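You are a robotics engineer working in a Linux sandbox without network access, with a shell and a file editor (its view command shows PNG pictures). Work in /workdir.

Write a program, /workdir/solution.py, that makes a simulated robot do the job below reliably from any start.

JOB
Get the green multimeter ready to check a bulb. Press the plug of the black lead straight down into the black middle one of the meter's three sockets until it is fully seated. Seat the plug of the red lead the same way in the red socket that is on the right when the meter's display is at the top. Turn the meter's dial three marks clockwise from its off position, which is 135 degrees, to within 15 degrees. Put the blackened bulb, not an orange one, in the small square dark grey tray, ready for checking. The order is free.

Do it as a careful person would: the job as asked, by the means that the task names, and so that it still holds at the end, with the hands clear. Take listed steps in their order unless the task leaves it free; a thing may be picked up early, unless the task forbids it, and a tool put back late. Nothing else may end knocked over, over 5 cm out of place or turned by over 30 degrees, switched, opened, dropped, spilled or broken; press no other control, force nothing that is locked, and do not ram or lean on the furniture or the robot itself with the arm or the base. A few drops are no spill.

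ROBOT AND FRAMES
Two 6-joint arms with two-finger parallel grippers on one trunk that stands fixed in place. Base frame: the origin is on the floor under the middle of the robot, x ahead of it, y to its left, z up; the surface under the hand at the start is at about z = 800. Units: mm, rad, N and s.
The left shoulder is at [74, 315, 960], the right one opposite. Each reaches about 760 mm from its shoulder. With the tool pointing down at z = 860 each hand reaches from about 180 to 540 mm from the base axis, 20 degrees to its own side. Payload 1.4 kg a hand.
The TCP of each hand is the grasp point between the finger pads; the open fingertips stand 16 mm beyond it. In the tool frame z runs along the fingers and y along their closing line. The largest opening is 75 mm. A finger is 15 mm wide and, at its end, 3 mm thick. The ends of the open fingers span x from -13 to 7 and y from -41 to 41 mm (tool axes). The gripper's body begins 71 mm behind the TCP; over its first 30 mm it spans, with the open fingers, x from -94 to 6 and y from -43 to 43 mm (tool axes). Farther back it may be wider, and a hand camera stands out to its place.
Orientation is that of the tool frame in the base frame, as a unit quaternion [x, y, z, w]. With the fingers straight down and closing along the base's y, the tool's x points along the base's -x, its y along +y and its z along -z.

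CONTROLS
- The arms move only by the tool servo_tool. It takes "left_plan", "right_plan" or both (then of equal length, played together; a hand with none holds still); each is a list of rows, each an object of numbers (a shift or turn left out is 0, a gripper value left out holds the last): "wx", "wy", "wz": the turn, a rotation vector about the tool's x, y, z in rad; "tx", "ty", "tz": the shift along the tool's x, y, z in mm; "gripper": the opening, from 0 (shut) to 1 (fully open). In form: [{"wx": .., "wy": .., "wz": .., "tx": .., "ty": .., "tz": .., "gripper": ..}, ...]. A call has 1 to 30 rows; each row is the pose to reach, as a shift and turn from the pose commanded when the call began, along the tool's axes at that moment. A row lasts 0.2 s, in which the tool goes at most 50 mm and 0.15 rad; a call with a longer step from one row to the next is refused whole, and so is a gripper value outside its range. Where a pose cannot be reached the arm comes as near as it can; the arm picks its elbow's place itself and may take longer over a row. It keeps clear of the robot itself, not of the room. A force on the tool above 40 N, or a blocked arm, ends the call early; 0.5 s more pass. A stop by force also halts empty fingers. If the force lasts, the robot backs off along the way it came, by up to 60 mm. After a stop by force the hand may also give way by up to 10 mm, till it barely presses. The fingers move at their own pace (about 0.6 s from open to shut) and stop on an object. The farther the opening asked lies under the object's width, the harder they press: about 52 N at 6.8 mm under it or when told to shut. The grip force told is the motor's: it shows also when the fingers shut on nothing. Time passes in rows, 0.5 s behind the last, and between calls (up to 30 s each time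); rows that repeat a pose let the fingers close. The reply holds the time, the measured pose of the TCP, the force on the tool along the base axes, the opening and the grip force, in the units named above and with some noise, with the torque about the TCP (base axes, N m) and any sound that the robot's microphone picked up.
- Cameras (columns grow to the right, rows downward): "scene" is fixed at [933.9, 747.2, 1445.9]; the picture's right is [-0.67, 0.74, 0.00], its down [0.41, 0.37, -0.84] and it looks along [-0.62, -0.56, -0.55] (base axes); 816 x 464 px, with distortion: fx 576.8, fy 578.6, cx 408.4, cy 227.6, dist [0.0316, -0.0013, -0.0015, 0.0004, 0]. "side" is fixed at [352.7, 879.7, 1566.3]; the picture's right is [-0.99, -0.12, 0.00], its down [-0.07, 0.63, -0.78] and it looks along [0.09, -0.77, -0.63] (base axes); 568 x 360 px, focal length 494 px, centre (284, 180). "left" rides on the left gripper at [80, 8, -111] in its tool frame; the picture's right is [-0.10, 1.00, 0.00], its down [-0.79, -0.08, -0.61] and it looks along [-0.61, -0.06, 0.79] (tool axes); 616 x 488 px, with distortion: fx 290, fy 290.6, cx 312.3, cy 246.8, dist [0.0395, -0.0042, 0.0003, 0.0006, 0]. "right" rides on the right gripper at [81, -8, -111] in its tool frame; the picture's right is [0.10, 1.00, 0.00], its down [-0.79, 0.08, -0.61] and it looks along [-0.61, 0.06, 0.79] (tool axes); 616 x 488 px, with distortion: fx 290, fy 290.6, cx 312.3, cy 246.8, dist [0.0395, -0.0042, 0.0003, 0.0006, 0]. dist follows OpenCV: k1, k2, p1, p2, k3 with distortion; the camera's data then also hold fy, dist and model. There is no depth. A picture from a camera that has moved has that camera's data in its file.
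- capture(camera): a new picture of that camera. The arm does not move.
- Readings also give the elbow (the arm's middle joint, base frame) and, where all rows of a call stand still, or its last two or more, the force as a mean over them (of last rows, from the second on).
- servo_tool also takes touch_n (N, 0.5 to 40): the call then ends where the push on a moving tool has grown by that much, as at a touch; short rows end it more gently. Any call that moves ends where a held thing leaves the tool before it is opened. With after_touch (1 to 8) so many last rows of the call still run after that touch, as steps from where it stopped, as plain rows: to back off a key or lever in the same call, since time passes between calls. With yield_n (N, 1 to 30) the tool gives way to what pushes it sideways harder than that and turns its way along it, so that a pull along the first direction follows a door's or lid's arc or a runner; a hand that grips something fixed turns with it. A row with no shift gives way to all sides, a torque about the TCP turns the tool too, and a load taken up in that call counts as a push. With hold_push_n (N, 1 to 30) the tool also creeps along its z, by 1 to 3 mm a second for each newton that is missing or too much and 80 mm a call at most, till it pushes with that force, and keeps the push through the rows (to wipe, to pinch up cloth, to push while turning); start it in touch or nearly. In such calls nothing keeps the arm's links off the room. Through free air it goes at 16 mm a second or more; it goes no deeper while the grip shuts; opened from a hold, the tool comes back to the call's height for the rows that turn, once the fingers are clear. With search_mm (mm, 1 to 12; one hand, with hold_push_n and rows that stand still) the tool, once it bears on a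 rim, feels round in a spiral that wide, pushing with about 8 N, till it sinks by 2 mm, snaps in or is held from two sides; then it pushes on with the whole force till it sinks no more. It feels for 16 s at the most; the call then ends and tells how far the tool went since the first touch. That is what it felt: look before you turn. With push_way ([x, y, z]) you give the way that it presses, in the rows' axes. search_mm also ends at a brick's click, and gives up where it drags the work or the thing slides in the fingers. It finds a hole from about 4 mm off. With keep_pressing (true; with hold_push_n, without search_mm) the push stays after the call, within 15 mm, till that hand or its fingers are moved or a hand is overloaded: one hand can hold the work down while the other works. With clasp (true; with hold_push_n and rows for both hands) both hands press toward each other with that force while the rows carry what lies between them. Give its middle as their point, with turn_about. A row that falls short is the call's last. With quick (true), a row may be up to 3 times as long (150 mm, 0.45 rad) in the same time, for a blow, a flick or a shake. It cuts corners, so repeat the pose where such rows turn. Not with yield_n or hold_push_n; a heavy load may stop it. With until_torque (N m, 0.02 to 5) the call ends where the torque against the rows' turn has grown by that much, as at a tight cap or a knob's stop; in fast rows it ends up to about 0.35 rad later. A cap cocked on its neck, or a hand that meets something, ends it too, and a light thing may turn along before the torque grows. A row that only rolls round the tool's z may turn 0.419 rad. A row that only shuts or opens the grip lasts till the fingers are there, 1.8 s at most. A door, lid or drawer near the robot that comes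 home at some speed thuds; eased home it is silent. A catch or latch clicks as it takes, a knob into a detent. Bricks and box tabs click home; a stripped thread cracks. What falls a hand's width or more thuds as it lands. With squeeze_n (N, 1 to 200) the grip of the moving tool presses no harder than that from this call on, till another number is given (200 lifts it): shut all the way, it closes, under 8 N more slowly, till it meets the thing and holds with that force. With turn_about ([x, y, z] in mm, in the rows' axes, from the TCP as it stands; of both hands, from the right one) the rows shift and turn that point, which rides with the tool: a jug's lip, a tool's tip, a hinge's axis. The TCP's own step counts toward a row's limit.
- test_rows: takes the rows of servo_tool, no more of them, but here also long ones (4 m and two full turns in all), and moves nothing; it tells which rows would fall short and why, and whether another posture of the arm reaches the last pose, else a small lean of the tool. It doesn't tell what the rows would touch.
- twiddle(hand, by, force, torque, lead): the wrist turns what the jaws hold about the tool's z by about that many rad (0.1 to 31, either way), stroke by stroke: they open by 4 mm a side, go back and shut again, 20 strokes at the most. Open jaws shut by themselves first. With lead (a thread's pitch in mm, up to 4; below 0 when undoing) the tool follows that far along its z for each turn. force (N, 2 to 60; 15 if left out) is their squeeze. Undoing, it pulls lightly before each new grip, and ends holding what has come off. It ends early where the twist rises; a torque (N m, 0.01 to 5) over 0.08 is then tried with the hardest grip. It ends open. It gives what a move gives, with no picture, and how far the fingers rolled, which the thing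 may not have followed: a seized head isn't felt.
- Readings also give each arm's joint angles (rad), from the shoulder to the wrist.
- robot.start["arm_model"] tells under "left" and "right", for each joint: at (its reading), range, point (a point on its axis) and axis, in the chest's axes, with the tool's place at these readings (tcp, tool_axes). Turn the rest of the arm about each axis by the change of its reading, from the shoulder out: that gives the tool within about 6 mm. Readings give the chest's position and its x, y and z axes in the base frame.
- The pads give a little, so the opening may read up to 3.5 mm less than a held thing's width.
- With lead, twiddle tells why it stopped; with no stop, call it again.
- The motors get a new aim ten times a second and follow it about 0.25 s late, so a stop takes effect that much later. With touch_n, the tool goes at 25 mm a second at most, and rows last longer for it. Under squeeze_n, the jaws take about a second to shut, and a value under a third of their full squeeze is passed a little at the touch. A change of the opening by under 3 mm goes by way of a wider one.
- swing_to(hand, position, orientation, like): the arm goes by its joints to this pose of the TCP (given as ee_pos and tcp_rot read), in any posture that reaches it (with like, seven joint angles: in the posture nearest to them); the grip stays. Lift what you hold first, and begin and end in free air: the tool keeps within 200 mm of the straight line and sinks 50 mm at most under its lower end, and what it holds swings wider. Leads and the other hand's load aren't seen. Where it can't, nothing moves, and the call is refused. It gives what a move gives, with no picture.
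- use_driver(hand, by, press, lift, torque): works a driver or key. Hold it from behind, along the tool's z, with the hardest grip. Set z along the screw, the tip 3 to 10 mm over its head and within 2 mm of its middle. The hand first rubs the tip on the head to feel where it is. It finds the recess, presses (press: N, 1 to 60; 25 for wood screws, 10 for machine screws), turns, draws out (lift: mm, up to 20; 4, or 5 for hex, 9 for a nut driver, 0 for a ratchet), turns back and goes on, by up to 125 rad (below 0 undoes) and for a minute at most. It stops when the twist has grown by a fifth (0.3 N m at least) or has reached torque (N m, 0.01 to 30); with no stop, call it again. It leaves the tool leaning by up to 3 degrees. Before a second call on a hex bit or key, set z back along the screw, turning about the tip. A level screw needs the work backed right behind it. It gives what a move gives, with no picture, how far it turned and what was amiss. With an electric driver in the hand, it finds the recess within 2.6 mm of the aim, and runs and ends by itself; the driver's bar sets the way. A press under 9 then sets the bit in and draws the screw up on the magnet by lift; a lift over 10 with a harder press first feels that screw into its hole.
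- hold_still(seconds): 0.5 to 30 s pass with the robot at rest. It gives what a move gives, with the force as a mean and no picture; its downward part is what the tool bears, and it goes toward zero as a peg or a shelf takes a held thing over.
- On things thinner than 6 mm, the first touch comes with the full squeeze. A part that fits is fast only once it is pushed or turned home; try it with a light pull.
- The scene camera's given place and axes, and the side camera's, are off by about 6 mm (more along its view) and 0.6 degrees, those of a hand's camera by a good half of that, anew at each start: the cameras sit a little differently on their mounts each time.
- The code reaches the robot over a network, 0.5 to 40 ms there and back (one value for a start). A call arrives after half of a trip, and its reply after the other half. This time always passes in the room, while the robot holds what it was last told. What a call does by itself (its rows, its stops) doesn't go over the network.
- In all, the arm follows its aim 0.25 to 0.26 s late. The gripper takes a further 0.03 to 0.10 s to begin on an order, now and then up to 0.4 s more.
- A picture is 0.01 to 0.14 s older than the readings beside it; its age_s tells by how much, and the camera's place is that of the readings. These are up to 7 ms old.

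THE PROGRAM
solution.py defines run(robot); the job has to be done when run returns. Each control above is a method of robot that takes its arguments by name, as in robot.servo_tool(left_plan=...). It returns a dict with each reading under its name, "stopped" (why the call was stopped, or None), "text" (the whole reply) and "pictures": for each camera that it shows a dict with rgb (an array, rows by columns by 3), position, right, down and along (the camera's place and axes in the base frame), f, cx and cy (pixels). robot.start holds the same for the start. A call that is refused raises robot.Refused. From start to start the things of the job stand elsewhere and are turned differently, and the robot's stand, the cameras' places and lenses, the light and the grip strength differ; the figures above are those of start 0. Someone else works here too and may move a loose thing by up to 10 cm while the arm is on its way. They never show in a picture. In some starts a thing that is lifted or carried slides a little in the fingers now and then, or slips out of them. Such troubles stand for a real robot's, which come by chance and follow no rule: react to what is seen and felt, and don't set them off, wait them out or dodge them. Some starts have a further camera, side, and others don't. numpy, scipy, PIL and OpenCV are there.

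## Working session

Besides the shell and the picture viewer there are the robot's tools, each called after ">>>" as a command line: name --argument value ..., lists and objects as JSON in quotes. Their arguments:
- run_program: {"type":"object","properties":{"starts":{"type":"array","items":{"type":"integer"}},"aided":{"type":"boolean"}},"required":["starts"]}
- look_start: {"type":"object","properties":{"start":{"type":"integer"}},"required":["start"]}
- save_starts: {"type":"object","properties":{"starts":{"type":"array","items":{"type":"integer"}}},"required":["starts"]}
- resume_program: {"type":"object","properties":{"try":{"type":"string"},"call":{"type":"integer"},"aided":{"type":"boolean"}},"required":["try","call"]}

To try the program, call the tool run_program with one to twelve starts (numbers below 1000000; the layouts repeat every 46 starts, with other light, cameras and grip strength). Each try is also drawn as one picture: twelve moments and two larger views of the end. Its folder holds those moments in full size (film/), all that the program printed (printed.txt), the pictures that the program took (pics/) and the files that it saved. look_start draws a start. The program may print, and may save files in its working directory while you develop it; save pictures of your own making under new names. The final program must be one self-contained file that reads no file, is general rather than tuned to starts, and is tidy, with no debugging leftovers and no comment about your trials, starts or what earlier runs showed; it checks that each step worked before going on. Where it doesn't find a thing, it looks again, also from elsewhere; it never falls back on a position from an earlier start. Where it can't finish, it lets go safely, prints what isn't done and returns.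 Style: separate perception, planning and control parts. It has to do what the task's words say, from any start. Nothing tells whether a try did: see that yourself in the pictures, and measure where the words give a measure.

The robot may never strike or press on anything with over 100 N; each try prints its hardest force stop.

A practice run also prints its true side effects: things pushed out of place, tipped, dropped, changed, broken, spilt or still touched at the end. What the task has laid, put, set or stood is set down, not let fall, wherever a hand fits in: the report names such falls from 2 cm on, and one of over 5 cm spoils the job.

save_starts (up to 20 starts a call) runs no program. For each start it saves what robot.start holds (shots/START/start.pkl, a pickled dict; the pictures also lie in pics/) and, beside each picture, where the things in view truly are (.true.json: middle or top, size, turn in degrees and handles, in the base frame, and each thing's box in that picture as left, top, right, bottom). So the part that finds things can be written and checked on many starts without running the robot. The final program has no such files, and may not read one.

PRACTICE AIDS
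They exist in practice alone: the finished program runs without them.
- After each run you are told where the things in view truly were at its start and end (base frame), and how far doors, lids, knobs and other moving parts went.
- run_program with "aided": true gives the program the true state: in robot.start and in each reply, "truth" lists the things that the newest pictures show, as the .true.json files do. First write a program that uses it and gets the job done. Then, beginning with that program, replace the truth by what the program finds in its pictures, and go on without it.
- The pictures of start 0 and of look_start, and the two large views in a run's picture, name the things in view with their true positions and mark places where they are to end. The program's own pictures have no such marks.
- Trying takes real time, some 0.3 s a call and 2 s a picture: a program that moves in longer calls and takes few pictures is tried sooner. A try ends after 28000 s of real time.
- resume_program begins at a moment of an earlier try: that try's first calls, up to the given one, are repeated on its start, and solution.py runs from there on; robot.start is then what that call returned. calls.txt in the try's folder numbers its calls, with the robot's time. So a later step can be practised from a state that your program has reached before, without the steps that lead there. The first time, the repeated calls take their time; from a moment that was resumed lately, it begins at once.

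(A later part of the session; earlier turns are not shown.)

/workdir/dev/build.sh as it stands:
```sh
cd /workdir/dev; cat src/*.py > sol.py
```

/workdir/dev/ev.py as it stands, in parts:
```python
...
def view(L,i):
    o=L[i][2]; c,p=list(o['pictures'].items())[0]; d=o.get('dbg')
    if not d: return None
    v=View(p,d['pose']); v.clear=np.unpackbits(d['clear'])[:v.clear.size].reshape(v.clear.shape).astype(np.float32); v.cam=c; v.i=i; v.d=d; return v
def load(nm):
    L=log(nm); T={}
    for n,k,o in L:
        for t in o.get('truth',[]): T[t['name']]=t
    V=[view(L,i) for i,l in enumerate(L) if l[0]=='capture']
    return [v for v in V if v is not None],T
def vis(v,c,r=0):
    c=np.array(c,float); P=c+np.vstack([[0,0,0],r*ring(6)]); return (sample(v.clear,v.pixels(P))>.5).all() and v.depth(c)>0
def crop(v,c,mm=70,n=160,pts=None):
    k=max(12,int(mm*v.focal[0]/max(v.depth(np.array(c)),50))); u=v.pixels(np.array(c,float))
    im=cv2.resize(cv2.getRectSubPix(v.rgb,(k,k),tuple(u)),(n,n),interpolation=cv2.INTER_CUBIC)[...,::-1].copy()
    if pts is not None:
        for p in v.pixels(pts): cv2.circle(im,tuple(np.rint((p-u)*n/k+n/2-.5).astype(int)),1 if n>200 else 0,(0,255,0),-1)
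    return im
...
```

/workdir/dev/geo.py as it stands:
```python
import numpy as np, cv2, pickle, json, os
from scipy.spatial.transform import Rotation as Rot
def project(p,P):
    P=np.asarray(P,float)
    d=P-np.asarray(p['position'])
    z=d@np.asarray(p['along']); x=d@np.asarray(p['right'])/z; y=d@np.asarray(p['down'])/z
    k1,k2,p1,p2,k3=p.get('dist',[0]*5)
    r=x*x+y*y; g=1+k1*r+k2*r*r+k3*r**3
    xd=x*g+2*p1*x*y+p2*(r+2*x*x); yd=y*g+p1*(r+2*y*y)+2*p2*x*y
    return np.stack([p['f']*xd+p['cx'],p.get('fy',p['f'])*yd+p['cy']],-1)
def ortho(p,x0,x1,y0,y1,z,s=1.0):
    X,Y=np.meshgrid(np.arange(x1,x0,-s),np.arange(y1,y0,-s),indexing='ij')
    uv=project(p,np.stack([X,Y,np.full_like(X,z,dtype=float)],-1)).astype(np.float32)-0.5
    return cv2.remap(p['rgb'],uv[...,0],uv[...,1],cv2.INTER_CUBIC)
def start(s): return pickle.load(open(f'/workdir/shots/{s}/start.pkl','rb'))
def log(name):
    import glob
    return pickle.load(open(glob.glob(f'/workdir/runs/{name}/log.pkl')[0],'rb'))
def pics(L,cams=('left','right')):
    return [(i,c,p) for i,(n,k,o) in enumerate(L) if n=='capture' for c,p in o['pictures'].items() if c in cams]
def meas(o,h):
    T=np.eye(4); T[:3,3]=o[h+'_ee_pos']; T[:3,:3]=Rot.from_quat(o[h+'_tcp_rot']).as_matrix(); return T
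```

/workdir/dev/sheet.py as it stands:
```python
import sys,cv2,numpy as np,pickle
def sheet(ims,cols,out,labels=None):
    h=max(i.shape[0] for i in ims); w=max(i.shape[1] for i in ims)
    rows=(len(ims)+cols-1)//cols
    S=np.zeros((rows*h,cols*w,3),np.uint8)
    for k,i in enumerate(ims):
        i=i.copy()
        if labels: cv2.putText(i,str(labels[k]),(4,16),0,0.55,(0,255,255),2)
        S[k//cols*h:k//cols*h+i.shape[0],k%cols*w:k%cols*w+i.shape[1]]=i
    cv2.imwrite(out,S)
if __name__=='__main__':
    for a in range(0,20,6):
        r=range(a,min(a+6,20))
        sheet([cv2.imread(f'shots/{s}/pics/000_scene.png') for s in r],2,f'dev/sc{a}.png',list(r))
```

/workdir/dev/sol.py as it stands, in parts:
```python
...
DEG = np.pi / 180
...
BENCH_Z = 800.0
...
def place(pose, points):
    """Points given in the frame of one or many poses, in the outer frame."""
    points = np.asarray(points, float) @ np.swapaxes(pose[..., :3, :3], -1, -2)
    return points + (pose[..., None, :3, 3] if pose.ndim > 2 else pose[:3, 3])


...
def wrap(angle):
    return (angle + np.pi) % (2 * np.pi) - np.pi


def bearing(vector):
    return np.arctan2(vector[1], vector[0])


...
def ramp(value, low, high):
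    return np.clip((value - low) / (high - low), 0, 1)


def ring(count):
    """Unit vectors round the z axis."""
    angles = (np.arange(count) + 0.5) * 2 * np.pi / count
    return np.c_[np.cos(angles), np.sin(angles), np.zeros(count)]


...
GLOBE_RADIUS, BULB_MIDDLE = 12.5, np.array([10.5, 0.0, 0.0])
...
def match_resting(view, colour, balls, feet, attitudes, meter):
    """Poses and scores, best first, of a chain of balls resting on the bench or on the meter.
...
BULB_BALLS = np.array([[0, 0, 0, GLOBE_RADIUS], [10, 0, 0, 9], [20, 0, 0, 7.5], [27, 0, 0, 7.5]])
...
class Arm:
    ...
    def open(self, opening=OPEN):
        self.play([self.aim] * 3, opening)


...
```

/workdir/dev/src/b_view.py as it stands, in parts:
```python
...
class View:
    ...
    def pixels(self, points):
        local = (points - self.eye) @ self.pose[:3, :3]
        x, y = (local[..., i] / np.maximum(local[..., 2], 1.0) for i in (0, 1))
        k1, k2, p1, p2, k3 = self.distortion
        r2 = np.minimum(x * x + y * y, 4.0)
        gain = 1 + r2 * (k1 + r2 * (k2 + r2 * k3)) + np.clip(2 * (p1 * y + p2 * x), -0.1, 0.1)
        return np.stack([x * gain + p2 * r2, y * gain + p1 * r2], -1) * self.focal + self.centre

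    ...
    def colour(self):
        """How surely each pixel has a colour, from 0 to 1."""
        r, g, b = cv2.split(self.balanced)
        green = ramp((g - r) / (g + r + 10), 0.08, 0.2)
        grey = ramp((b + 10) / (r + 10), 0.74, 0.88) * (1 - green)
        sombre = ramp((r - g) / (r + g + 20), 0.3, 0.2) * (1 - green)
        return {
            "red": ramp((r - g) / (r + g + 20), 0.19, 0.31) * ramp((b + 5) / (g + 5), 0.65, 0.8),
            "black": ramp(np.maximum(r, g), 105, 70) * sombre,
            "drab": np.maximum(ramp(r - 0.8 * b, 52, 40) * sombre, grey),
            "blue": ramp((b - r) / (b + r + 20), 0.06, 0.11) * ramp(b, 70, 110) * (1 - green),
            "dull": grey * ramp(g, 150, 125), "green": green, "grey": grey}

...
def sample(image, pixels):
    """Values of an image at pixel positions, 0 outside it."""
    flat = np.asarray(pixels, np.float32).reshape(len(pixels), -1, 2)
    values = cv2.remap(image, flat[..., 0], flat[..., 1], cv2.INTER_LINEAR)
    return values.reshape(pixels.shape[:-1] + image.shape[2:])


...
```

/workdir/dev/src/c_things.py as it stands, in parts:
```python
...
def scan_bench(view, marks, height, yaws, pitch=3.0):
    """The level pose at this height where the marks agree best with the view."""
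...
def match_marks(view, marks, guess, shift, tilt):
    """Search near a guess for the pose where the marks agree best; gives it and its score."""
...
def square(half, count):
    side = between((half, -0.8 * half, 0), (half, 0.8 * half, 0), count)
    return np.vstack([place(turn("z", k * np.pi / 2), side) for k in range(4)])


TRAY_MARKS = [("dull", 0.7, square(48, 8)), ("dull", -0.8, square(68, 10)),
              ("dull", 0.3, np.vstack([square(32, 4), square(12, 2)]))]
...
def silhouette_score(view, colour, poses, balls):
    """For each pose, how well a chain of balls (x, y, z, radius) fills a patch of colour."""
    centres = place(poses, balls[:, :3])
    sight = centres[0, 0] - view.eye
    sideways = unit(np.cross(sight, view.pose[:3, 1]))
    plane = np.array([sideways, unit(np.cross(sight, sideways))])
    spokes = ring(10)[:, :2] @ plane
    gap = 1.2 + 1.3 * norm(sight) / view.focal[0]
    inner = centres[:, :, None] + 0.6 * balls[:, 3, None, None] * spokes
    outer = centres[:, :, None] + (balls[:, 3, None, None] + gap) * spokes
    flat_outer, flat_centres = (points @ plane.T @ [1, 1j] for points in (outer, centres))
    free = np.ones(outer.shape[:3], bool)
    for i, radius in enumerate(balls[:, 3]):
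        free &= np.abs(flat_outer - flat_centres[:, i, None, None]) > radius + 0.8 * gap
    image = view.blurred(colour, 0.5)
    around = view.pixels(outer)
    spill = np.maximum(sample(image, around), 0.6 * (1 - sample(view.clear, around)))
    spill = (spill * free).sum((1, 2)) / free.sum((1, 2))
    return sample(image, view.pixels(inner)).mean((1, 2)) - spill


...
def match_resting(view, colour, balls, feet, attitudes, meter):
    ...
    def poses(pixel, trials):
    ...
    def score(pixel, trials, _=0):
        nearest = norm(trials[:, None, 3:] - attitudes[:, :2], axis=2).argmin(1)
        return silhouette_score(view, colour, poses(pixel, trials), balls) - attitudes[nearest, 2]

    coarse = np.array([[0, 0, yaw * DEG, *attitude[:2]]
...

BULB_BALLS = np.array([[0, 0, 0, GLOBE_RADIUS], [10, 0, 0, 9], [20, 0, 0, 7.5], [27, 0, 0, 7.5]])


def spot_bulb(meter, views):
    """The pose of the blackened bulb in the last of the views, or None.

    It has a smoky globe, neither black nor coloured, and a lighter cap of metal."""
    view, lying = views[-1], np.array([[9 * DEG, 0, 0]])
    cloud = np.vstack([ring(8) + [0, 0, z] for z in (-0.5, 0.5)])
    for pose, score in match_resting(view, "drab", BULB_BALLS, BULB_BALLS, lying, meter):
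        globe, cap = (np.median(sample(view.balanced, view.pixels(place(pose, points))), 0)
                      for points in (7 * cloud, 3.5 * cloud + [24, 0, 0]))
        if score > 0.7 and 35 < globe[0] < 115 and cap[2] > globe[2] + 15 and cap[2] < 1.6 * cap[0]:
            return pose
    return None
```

View /workdir/start0/pics/000_scene.png

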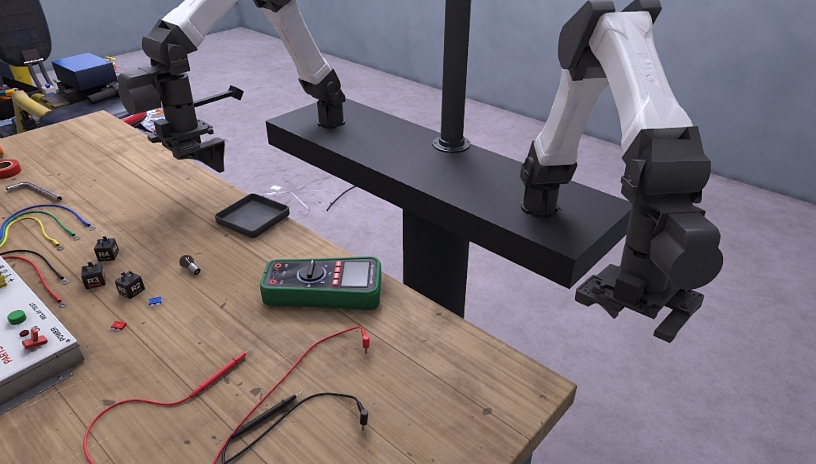

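```bash
cd /workdir/dev; sh build.sh; cat > t.py <<'E'
from ev import *
import sys
ims=[];lab=[];rows=[]
for s in [0,1,5,6,7,9,11,12,14,20,31,32]:
    V,T=load(f'010_start{s}')
    if s==0: print(list(T))
    tb=[t for n,t in T.items() if 'bulb' in n]
    if s==0: print(tb,[t for n,t in T.items() if 'tray' in n])
    b=[t for n,t in T.items() if 'bulb' in n and 'orange' not in n and 'amber' not in n][0]
    lying=np.array([[9*DEG,0,0]]); cloud=np.vstack([ring(8)+[0,0,z] for z in(-.5,.5)])
    for v in V:
        if v.cam=='left' and v.i%3: continue
        m=v.d['meter']
        if m[0,3]==0: m=V[-1].d['meter']
        R=match_resting(v,'drab',BULB_BALLS,BULB_BALLS,lying,m); hit=False
        for pose,score in R:
            globe,cap=(np.median(sample(v.balanced,v.pixels(place(pose,p))),0) for p in(7*cloud,3.5*cloud+[24,0,0]))
            d=norm(place(pose,BULB_MIDDLE)[:2]-b['centre'][:2]); ok=d<32 and abs(wrap(bearing(pose[:,0])-np.pi/2))<1.2
            if ok and hit: continue
            hit|=ok
            if score>.55 or ok: rows.append((ok,s,v.cam,v.i,score,globe,cap,crop(v,place(pose,BULB_MIDDLE),80,110)))
        if not hit and vis(v,b['centre'],25): rows.append((True,s,v.cam,v.i,0,np.zeros(3),np.zeros(3),crop(v,b['centre'],80,110)))
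pickle.dump(rows,open('bulbs.pkl','wb'))
for ok,f in((True,'a.png'),(False,'b.png')):
    R=sorted([r for r in rows if r[0]==ok],key=lambda r:r[4]*(1 if ok else -1)); print(ok,len(R),np.percentile([r[4] for r in R],[0,5,25,50,75,95,100]))
    sheet([r[-1] for r in R[:60]],12,f,[f'{r[1]}{r[2][:2]} {r[4]:.2f}' for r in R[:60]])
E
time python t.py
```

```text
['black lead plug', 'green multimeter', 'red lead plug', 'green multimeter dial', 'blackened bulb', 'small tray', 'green multimeter rel button', 'green multimeter max button', 'green multimeter light button', 'green multimeter hold button', 'right bench drawer', 'blue ring lug', 'green ring lug', 'relay', 'left bench drawer', 'indicator bulb', 'red bench probe', 'blown fuse', 'black bench probe', 'red bench lead', 'yellow ring lug', 'black bench lead', 'car fuse']
[{'name': 'blackened bulb', 'centre': [580.0, -101.0, 811.0], 'size': [25.0, 25.0, 46.0], 'yaw': -90.0, 'tilt': 81, 'foot_top_z': [795.0, 827.0]}, {'name': 'indicator bulb', 'centre': [707.0, 382.0, 811.0], 'size': [25.0, 25.0, 46.0], 'yaw': -50.0, 'tilt': 81, 'foot_top_z': [795.0, 827.0]}] [{'name': 'small tray', 'centre': [405.0, -157.0, 810.0], 'size': [110.0, 110.0, 20.0], 'yaw': -170.0, 'tilt': 0, 'foot_top_z': [800.0, 820.0]}]
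True 156 [0.   0.55 0.84 0.91 0.97 0.99 1.  ]
False 869 [0.55 0.56 0.6  0.65 0.73 0.84 1.  ]
real	0m14.646s
user	0m14.264s
sys	0m0.370s
```

View /workdir/dev/a.png

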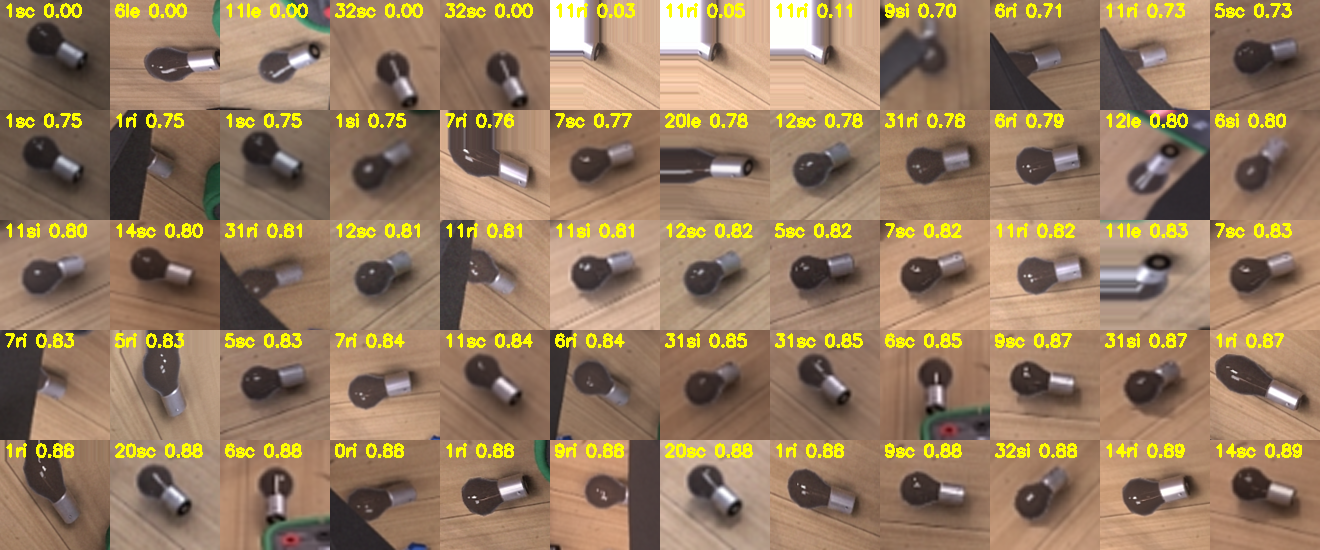

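View /workdir/dev/b.png

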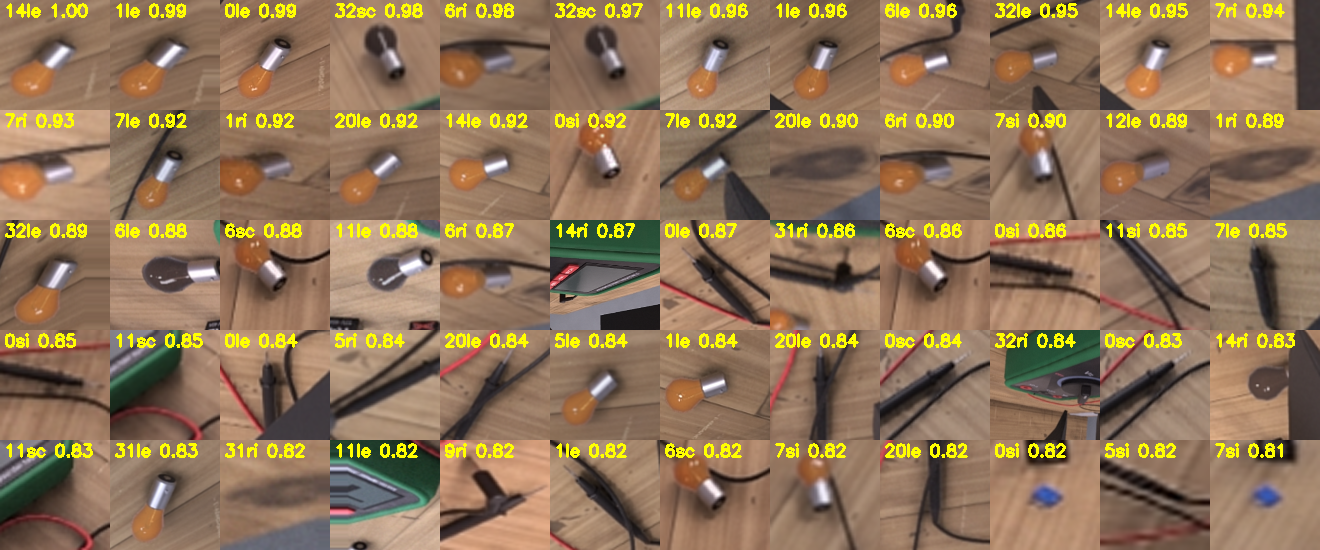

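```bash
cd /workdir/dev; python - <<'E'
import re
s=open('src/c_things.py').read()
s=s.replace("""    inner = centres[:, :, None] + 0.6 * balls[:, 3, None, None] * spokes
    outer = centres[:, :, None] + (balls[:, 3, None, None] + gap) * spokes
""","""    radii = balls[:, 3, None, None]
    inner = centres[:, :, None] + np.maximum(0.6 * radii, radii - gap) * spokes
    outer = centres[:, :, None] + (radii + gap) * spokes
""")
s=s.replace("""        nearest = norm(trials[:, None, 3:] - attitudes[:, :2], axis=2).argmin(1)
        return silhouette_score(view, colour, poses(pixel, trials), balls) - attitudes[nearest, 2]
""","""        odd = 0.5 * ((trials[:, None, 3:] - attitudes[:, :2])**2).sum(2) + attitudes[:, 2]
        return silhouette_score(view, colour, poses(pixel, trials), balls) - odd.min(1)
""")
open('src/c_things.py','w').write(s)
E
sh build.sh; python t.py; python - <<'E'
import pickle,numpy as np
np.set_printoptions(suppress=True,precision=2,linewidth=200)
R=pickle.load(open('/workdir/dev/bulbs.pkl','rb'))
for ok in (True,False):
    Q=[r for r in R if r[0]==ok and r[4]>.55]
    G=np.array([r[5] for r in Q]);C=np.array([r[6] for r in Q])
    print(ok,len(Q))
    for nm,x in(('gr',G[:,0]),('gb/gr',G[:,2]/G[:,0]),('gg/gr',G[:,1]/G[:,0]),('cb',C[:,2]),('cb-gb',C[:,2]-G[:,2]),('cb/cr',C[:,2]/C[:,0])): print(' ',nm,np.percentile(x,[0,2,5,25,50,75,95,98,100]))
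E
```

```text
['black lead plug', 'green multimeter', 'red lead plug', 'green multimeter dial', 'blackened bulb', 'small tray', 'green multimeter rel button', 'green multimeter max button', 'green multimeter light button', 'green multimeter hold button', 'right bench drawer', 'blue ring lug', 'green ring lug', 'relay', 'left bench drawer', 'indicator bulb', 'red bench probe', 'blown fuse', 'black bench probe', 'red bench lead', 'yellow ring lug', 'black bench lead', 'car fuse']
[{'name': 'blackened bulb', 'centre': [580.0, -101.0, 811.0], 'size': [25.0, 25.0, 46.0], 'yaw': -90.0, 'tilt': 81, 'foot_top_z': [795.0, 827.0]}, {'name': 'indicator bulb', 'centre': [707.0, 382.0, 811.0], 'size': [25.0, 25.0, 46.0], 'yaw': -50.0, 'tilt': 81, 'foot_top_z': [795.0, 827.0]}] [{'name': 'small tray', 'centre': [405.0, -157.0, 810.0], 'size': [110.0, 110.0, 20.0], 'yaw': -170.0, 'tilt': 0, 'foot_top_z': [800.0, 820.0]}]
True 156 [-0.01  0.51  0.82  0.91  0.95  0.97  1.  ]
False 713 [0.55 0.56 0.59 0.64 0.7  0.79 0.97]
True 148
  gr [ 48.85  52.58  53.56  58.65  62.69  65.48  77.03  90.57 102.43]
  gb/gr [0.61 0.64 0.68 0.69 0.71 0.72 0.76 0.85 0.91]
  gg/gr [0.77 0.77 0.78 0.79 0.8  0.81 0.83 0.88 0.91]
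  cb [ 32.2   45.25  50.11  77.    98.69 113.42 159.16 183.86 195.23]
  cb-gb [-59.28 -16.03   7.34  36.52  53.5   67.19 115.86 140.75 150.05]
  cb/cr [0.67 0.69 0.7  0.83 0.91 0.94 0.96 0.97 0.98]
False 713
  gr [  6.99  38.86  43.59  53.56  65.95  81.67 187.11 196.98 210.73]
  gb/gr [0.44 0.57 0.59 0.66 0.81 0.94 1.01 1.05 1.53]
  gg/gr [0.62 0.76 0.78 0.8  0.85 0.92 1.01 1.06 1.15]
  cb [ 11.46  19.4   24.55  36.9   50.65  68.19 175.04 187.33 210.99]
  cb-gb [-137.8   -39.81  -32.98   -8.06   -1.65    6.73   42.33   99.27  153.68]
  cb/cr [0.44 0.55 0.57 0.65 0.81 0.95 1.03 1.06 1.9 ]
```

View /workdir/dev/b.png

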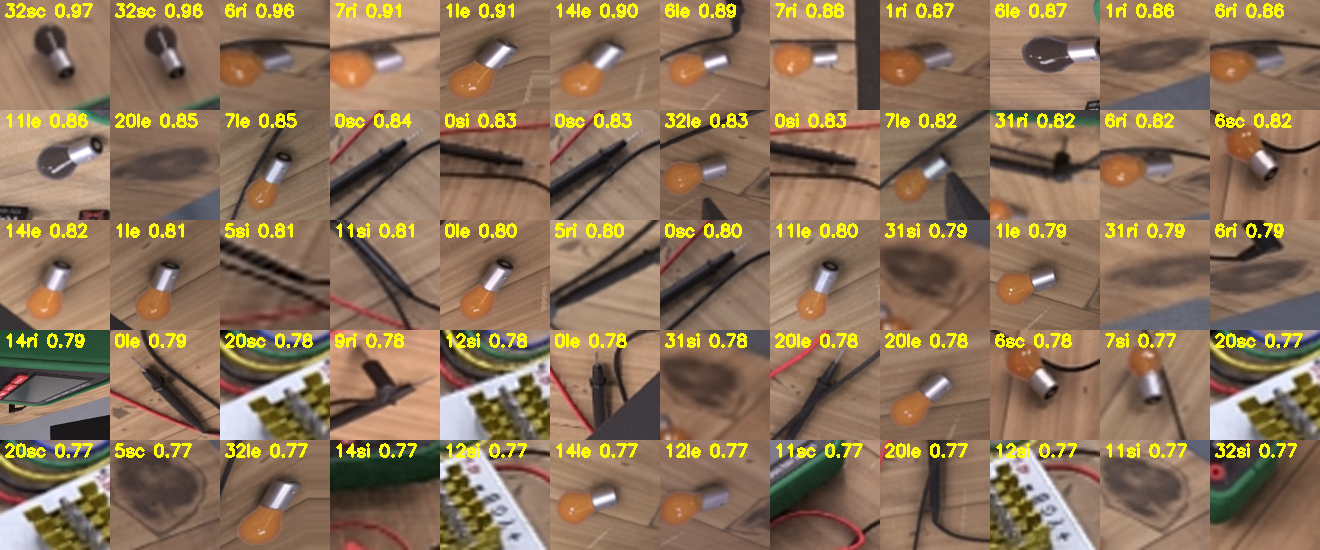

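```bash
cd /workdir/dev; python - <<'E'
s=open('src/c_things.py').read()
i=s.index('def spot_bulb')
s=s[:i]+'''def spot_bulb(meter, view):
    """Merits and poses of what may be the blackened bulb: a smoky globe with a bright cap."""
    cloud = np.vstack([ring(8) + [0, 0, z] for z in (-0.5, 0, 0.5)])
    for pose, score in match_resting(view, "drab", BULB_BALLS, BULB_BALLS, BULB_LYING, meter):
        globe, cap = (np.percentile(sample(view.balanced, view.pixels(place(pose, points))), 75, 0)
                      for points in (7 * cloud, 4.5 * cloud + [24, 0, 0]))
        yield score - 0.3 * (ramp(globe[0], 100, 130) + ramp(cap[2] - globe[2], 45, 10)), pose
'''
s=s.replace("[27, 0, 0, 7.5]])\n","[27, 0, 0, 7.5]])\nBULB_LYING = np.array([[9 * DEG, 0, 0]])\n")
open('src/c_things.py','w').write(s)
E
sh build.sh; cat > t.py <<'E'
from ev import *
rows=[]
for s in [0,1,5,6,7,9,11,12,14,20,31,32]:
    V,T=load(f'010_start{s}'); b=T['blackened bulb']
    for v in V:
        m=V[-1].d['meter']; hit=False
        for score,pose in sorted(spot_bulb(m,v),key=lambda r:-r[0]):
            d=norm(place(pose,BULB_MIDDLE)[:2]-b['centre'][:2]); ok=d<45
            if ok and hit: continue
            hit|=ok
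            if (ok and vis(v,b['centre'],28)) or (not ok and score>.4): rows.append((ok,s,v.cam,v.i,score,norm(pose[:3,3]-v.eye),wrap(bearing(pose[:,0])-np.pi/2)/DEG,crop(v,place(pose,BULB_MIDDLE),80,110)))
        if not hit and vis(v,b['centre'],28): rows.append((True,s,v.cam,v.i,0,norm(b['centre']-v.eye),0,crop(v,b['centre'],80,110)))
ims=[];lab=[]
for ok in(True,False):
  for near in(True,False):
    R=sorted([r for r in rows if r[0]==ok and (r[5]<330)==near],key=lambda r:r[4]*(1 if ok else -1)); print(ok,near,len(R),np.percentile([r[4] for r in R],[0,5,25,50,75,95,100]), np.percentile([r[6] for r in R],[0,5,50,95,100]) if ok else '')
    ims+=[r[-1] for r in R[:12]];lab+=[f'{r[1]}{r[2][:2]} {r[4]:.2f}' for r in R[:12]]
sheet(ims,12,'a.png',lab)
E
python t.py
```

```text
True True 76 [0.56 0.77 0.91 0.95 0.97 0.98 0.99] [-151.14   -9.82   -0.38    5.98    7.71]
True False 80 [0.37 0.58 0.77 0.86 0.93 0.99 1.  ] [-170.24   -8.74   -2.02    9.2    12.26]
False True 77 [0.4  0.4  0.44 0.51 0.7  0.85 0.89] 
False False 190 [0.4  0.4  0.42 0.45 0.51 0.78 0.92] 
```

View /workdir/dev/a.png

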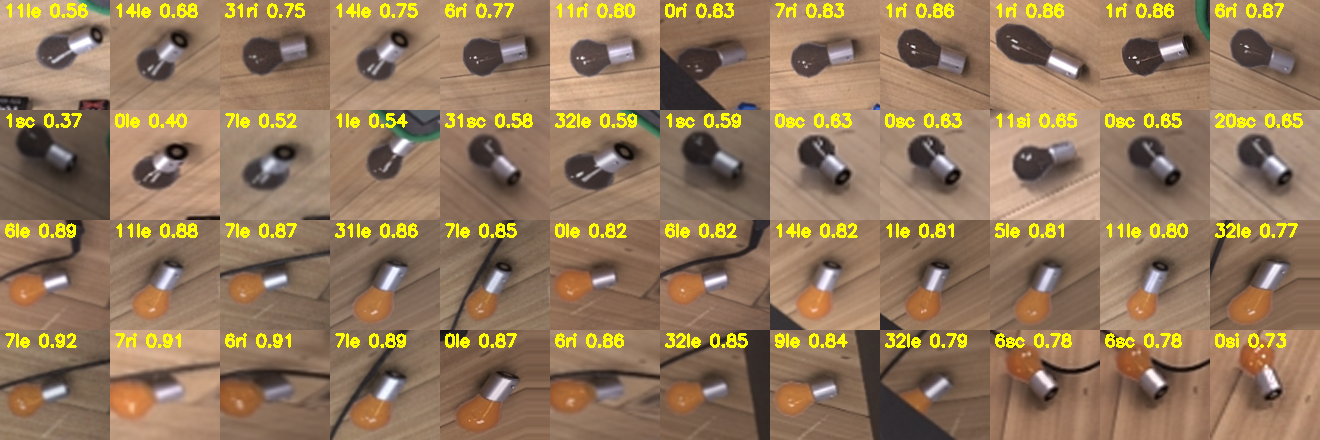

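```bash
cd /workdir/dev; cat > t2.py <<'E'
from ev import *
ims=[]
for s in [6,11]:
    V,T=load(f'010_start{s}'); b=T['blackened bulb']
    for v in V:
        if v.cam!='left': continue
        for score,pose in sorted(spot_bulb(V[-1].d['meter'],v),key=lambda r:-r[0])[:1]:
            if score>.8 and pose[1,3]>100 and len(ims)<8:
                print(s,v.i,score,pose[:3,3],Rotation.from_matrix(pose[:3,:3]).as_euler('ZYX')/DEG,v.eye)
                P=np.vstack([place(pose,B[:3])+B[3]*ring(12) for B in BULB_BALLS])
                ims.append(crop(v,pose[:3,3],100,300,P)); rgb=v.rgb; v.rgb=np.dstack([v.colour['drab']*255]*3).astype(np.uint8); ims.append(crop(v,pose[:3,3],100,300)); v.rgb=rgb
sheet(ims,4,'a.png')
E
python t2.py
```

```text
6 81 0.8860061411979971 [638.19 328.51 813.24] [26.04 12.27  1.56] [ 416.1   224.76 1017.53]
6 85 0.8195909404441549 [642.94 322.94 815.92] [46.38 18.17  0.8 ] [499.76 217.78 960.99]
11 77 0.876905623349897 [649.79 325.09 817.34] [-1.78 21.37  3.42] [ 420.03  305.97 1017.38]
11 81 0.8008508570220028 [657.67 332.84 816.55] [-23.79  19.58   0.82] [504.64 372.85 979.61]
```

View /workdir/dev/a.png

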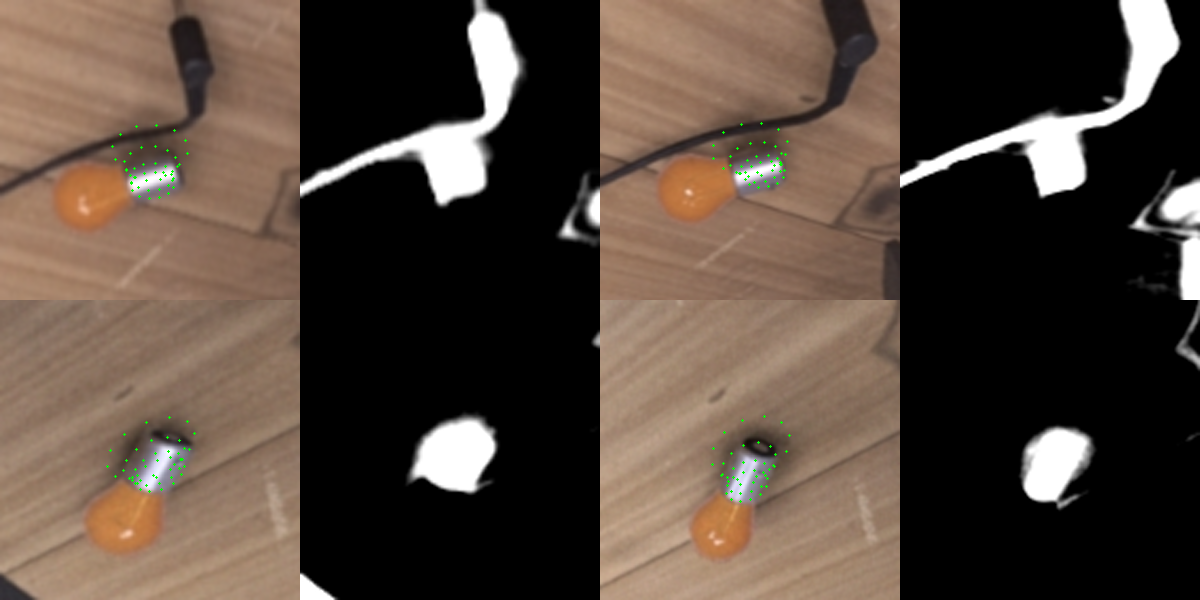

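```bash
cd /workdir/dev; python - <<'E'
s=open('src/c_things.py').read()
s=s.replace("""        yield score - 0.3 * (ramp(globe[0], 100, 130) + ramp(cap[2] - globe[2], 45, 10)), pose
""","""        orange = sample(view.colour["orange"], view.pixels(place(pose, BULB_MIDDLE + 22 * ring(24))))
        faults = ramp(globe[0], 100, 130), ramp(cap[2] - globe[2], 45, 10), ramp(orange.sum(), 0, 2)
        yield score - 0.3 * sum(faults), pose
""")
open('src/c_things.py','w').write(s)
s=open('src/b_view.py').read()
s=s.replace("""            "dull": grey""","""            "orange": ramp((r - b) / (r + b + 20), 0.33, 0.42) * ramp((b + 5) / (g + 5), 0.75, 0.65),
            "dull": grey""")
open('src/b_view.py','w').write(s)
E
sh build.sh; python t.py; cat > t2.py <<'E'
from ev import *
rows=[]
for s in [0,1,5,6,7,9,11,12,14,20,31,32]:
    V,T=load(f'010_start{s}'); b=T['small tray']
    for v in V:
        if v.cam=='left': continue
        g=scan_bench(v,TRAY_MARKS,BENCH_Z+10,np.arange(0,90,6)*DEG); pose,score=match_marks(v,TRAY_MARKS,g,3,.02)
        ok=norm(pose[:2,3]-b['centre'][:2])<30; seen=vis(v,b['centre'],70)
        if (ok and seen) or not ok: rows.append((ok,s,v.cam,v.i,score,seen,crop(v,pose[:3,3],240,110,place(pose,square(55,8)))))
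        if seen and not ok: rows.append((True,s,v.cam,v.i,0,seen,crop(v,b['centre'],240,110)))
ims=[];lab=[]
for ok in(True,False):
    R=sorted([r for r in rows if r[0]==ok],key=lambda r:r[4]*(1 if ok else -1)); print(ok,len(R),np.percentile([r[4] for r in R],[0,5,25,50,75,95,100]))
    ims+=[r[-1] for r in R[:36]];lab+=[f'{r[1]}{r[2][:2]} {r[4]:.2f}' for r in R[:36]]
sheet(ims,12,'b.png',lab)
E
time python t2.py
```

```text
True True 76 [0.56 0.77 0.91 0.95 0.97 0.98 0.99] [-151.14   -9.82   -0.38    5.98    7.71]
True False 80 [0.37 0.58 0.77 0.86 0.93 0.99 1.  ] [-170.24   -8.74   -2.02    9.2    12.26]
False True 60 [0.4  0.4  0.43 0.46 0.52 0.69 0.82] 
False False 177 [0.4  0.4  0.42 0.45 0.5  0.58 0.72] 
True 48 [0.8  0.83 0.98 1.   1.   1.   1.  ]
False 138 [0.29 0.46 0.66 0.72 0.77 0.84 0.93]
real	0m56.458s
user	0m55.732s
sys	0m0.235s
```

View /workdir/dev/b.png

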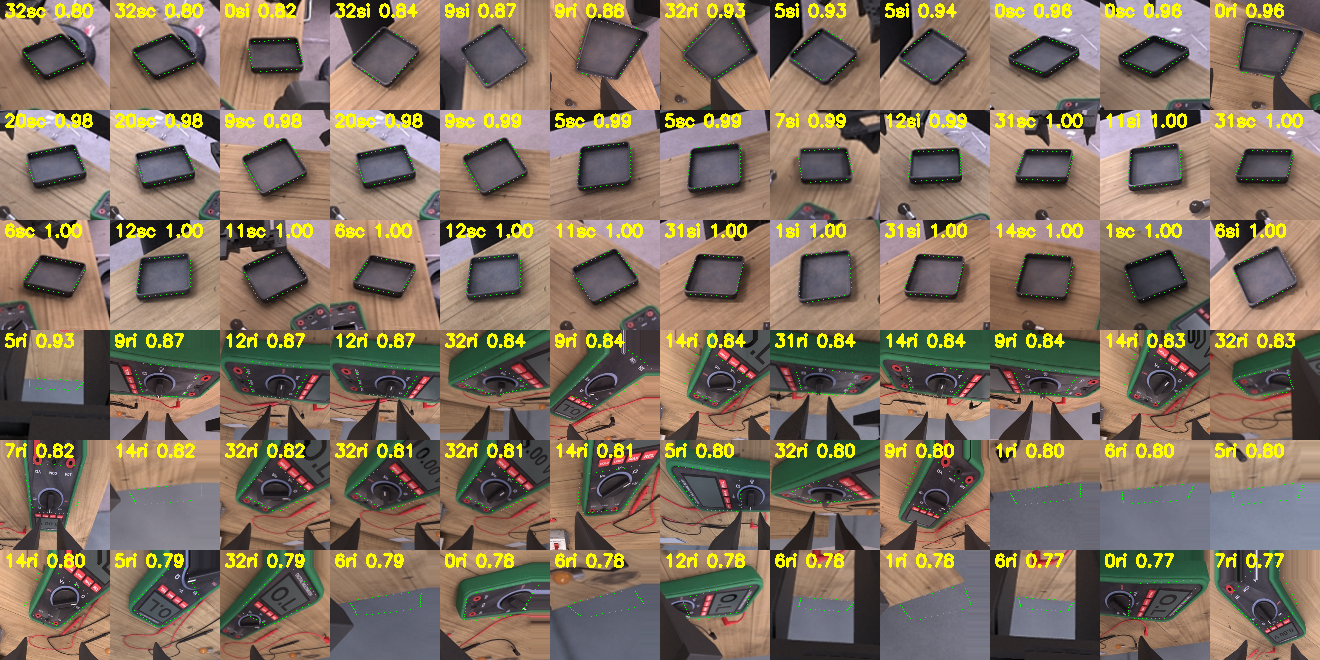

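```bash
cd /workdir/dev; sed -n '/def pick/,$p' xb.py | head -40; cat ../runs/009_start16/out.txt 2>/dev/null | cut -c1-170 | head -60 || true; ls ../runs/009_start16
```

```text
    def pick(s,a,col,lean):
        s.goview(a,np.array([530,260,820]),0,260); f=s.plug(s.look(a),col)
        s.goview(a,f.pose[:3,3]+[0,0,20],0,190,zmin=885); f=s.plug(s.look(a),col)
        def grasp(P):
            rad=bearing(P[:3,3]-arm_root(a.hand)); hd=rad+wrap(2*(bearing(P[:,0])-rad))/2
            return tool_pose(place(P,[0,0,25])-7*np.sin(lean)*np.array([np.cos(hd),np.sin(hd),0])+[0,0,-5.5+6.8*np.sin(lean)+15*np.cos(lean)],hd,lean)
        a.move(raised(grasp(f.pose),50),opening=36); a.settle(raised(grasp(f.pose),25),2,1)
        v=s.look(a); P,sc=match_standing_plug(v,col,place(f.pose,PLUG_HEAD)); f=fit_plug([v],col,P,f.spread+np.diag([2,2,1,.03,.03,.03])**2,expected=f.pose); note('pre',sc,f.share,deg6(f.pose))
        note('settle',a.settle(grasp(f.pose)))
        v=s.look(a); f=fit_plug([v],col,f.pose,f.spread+np.diag([1,1,1,.02,.02,.02])**2,(5,3,2,2)); note('at',f.share,deg6(f.pose),'in tool',deg6(inv(a.pose)@f.pose)[:3])
        note('grip',a.grip(200)); s.look(a)
        return inv(a.pose)@f.pose
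5 meter [463.7  64.3 837. ] 0.38
7 mount 0.93
7 meter fit right 198 0.95 [ 6.3  1.1  1.3 -1.1  1.2 -0.5]
10 mount 0.95
10 meter fit left 187 0.95 [ 0.4 -6.1 -0.6 -2.4 -1.6  1.3]
12 meter fit left 133 0.96 [-0.1  2.6 -4.2  0.   0.6 -0.1]
12 plug red 1.89 [577.6 196.5 799.2   1.4  -3.3 -22.7]
14 meter fit left 47 0.87 [-0.2  0.2  1.  -0.2  0.1  0.2]
14 plug red 1.8 [576.4 196.8 801.    1.5  -3.  -23.5]
17 meter fit left 62 0.79 [-1.1  0.5  1.5  0.   0.1  0. ]
17 pre 0.96 0.94 [575.7 197.1 801.3   0.6  -3.8 -22.6]
21 settle 1.06
22 at 0.57 [576.3 196.2 800.    0.3  -3.7 -21.8] in tool [10.5 -0.4 35.1]
23 grip 8.8
24 H [10.8 -0.4 35. ] [-21.   -1.  -53.3]
26 meter fit left 85 0.83 [-0.4 -0.5  1.7 -0.5 -0.3 -0.4]
26 held 0.68 28 [-0.7  0.4 -1.   0.2  3.4 -1.4] 8.8
29 meter fit left 185 0.84 [ 4.4 -0.5  1.4  0.1 -0.4  0. ]
45 joint 3 [(3, -3), (6, -2), (9, 2), (12, 11), (15, 11), (18, 11), (15, 11), (12, 11), (9, 10), (6, 11), (3, 11), (0, -3), (-3, -3), (-6, -3), (-9, -3), (-12, -12)] [ -0
61 joint 4 [(3, -1), (6, -2), (9, 7), (12, 7), (15, 8), (18, 8), (15, 8), (12, 10), (9, 8), (6, 8), (3, -1), (0, 2), (-3, 2), (-6, -5), (-9, -5), (-12, -9)] [-1.4 -0.3  0
77 joint 1 [(5, 0), (10, -1), (15, -1), (20, 9), (25, 8), (30, 18), (25, 17), (20, 18), (15, 18), (10, 18), (5, 16), (0, 6), (-5, 5), (-10, 2), (-15, -6), (-20, -13)] [  
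77 reach True
79 meter fit left 184 0.84 [-0.4  0.6  0.3  0.1 -0.1  0.1]
80 meter fit right 134 0.74 [-2.2 -0.  -0.4 -0.1  0.   0.1]
80 hover 0.78 43 [-0.2  0.8  0.   0.2  1.5  1.1]
82 meter fit left 178 0.81 [ 0.5 -0.4 -0.4  0.   0.2  0. ]
84 off 3.5 trim 2 [11.8  0.5 -0.8] [ 1.5  3.4  4.8  0.7 -0.5  0.3]
85   land 0 [ 0.3  4.4 -1.8  0.7  0.4  0.4] [-1.1, 0.7, 0.5]
86   land 0.02 [ 0.1  3.4 -2.6  0.8  0.6  0.2] [-3.8, 2.8, 2.8]
87 meter fit left 166 0.76 [-0.2  0.  -0.7  0.1  0.1 -0. ]
87   seen [ 0.3  3.2 -1.9  0.7  0.6  0.3]
88 meter fit right 126 0.77 [-0.5  0.2 -0.5  0.   0.2 -0.1]
91 meter fit left 175 0.8 [-0.2  0.5  0.8  0.1 -0.   0.1]
96 off 2.0 trim 4 [ 9.8  7.3 -0.5] [ 1.2  1.7  3.5  0.6 -0.3  0.1]
97   land 0 [-0.1  1.8 -2.   0.7  0.4  0. ] [-2.8, 1.5, 0.0]
98   land 0.02 [ 0.3  1.9 -2.4  0.7  0.6  0. ] [-1.6, 1.6, 3.8]
99 meter fit left 171 0.78 [ 0.1 -0.2 -0.7 -0.1 -0.1 -0.1]
99   seen [ 0.5  2.1 -1.8  0.8  0.5  0.1]
100 meter fit right 127 0.78 [-0.   0.1  0.2  0.1  0.3 -0.1]
103 meter fit left 176 0.8 [-0.1  0.3  0.6  0.1 -0.1  0.1]
104 off 1.2 trim 1 [ 8.4 -0.2  1.1] [ 0.9  1.4  3.4  0.3 -0.3  0.2]
105   land 0 [-0.2  1.8 -0.6  0.4  0.3  0.1] [-0.9, -0.3, -0.4]
106   land 0.02 [-0.3  1.1 -4.6  0.3  0.8  0.1] [-3.1, 2.4, 2.8]
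107 meter fit left 169 0.78 [-1.2  0.  -0.5 -0.2  0.1 -0.1]
107   seen [ 0.6  0.1 -4.2  0.3  0.6  0.2]
108 meter fit right 124 0.78 [-0.3  0.4  0.2  0.1 -0.1 -0.1]
110 meter fit left 168 0.77 [-0.5  0.1 -0.2 -0.1 -0.1 -0.1]
110 push 4 [ 0.1  0.5 -7.5  0.2  0.3  0.1] [ 0.4  0.  -7.4  0.3  0.3  0.2] [1.34, -1.28, 3.15]
111 meter fit right 119 0.75 [-0.   0.   0.1  0.  -0.  -0.1]
113 meter fit left 167 0.77 [-0.3  0.  -0.7 -0.1 -0.  -0. ]
113 push 7 [ 0.1  0.3 -9.4 -0.   0.1  0.1] [ 0.4  0.  -8.8  0.   0.   0.1] [1.59, -1.95, 6.58]
114 meter fit right 112 0.7 [-0.3  0.3 -0.2  0.1  0.  -0.3]
116 meter fit left 164 0.76 [-0.5 -0.3 -0.4 -0.   0.2 -0. ]
116 push 10 [ -0.1   0.2 -10.    0.1   0.1   0.1] [ 0.4  0.  -9.6  0.  -0.1  0.2] [0.49, -1.66, 9.94]
117 meter fit right 111 0.7 [-0.1  0.4 -0.1  0.1  0.  -0.2]
118    reply heard: snap
119 meter fit left 154 0.73 [-0.7 -0.5 -0.5  0.   0.3 -0. ]
119 push 13 [ -1.    0.1 -15.1   0.2   0.2   0.1] [ -0.   -0.1 -14.5   0.    0.1   0.1] [-1.18, 0.13, 9.75]
120 meter fit right 108 0.7 [-0.2  0.1 -0.   0.  -0.1 -0.1]
122 meter fit left 156 0.74 [-0.3 -0.6 -0.5 -0.2  0.1 -0. ]
calls.txt
film
film.png
log.pkl
out.txt
pics
printed.txt
solution.py
```

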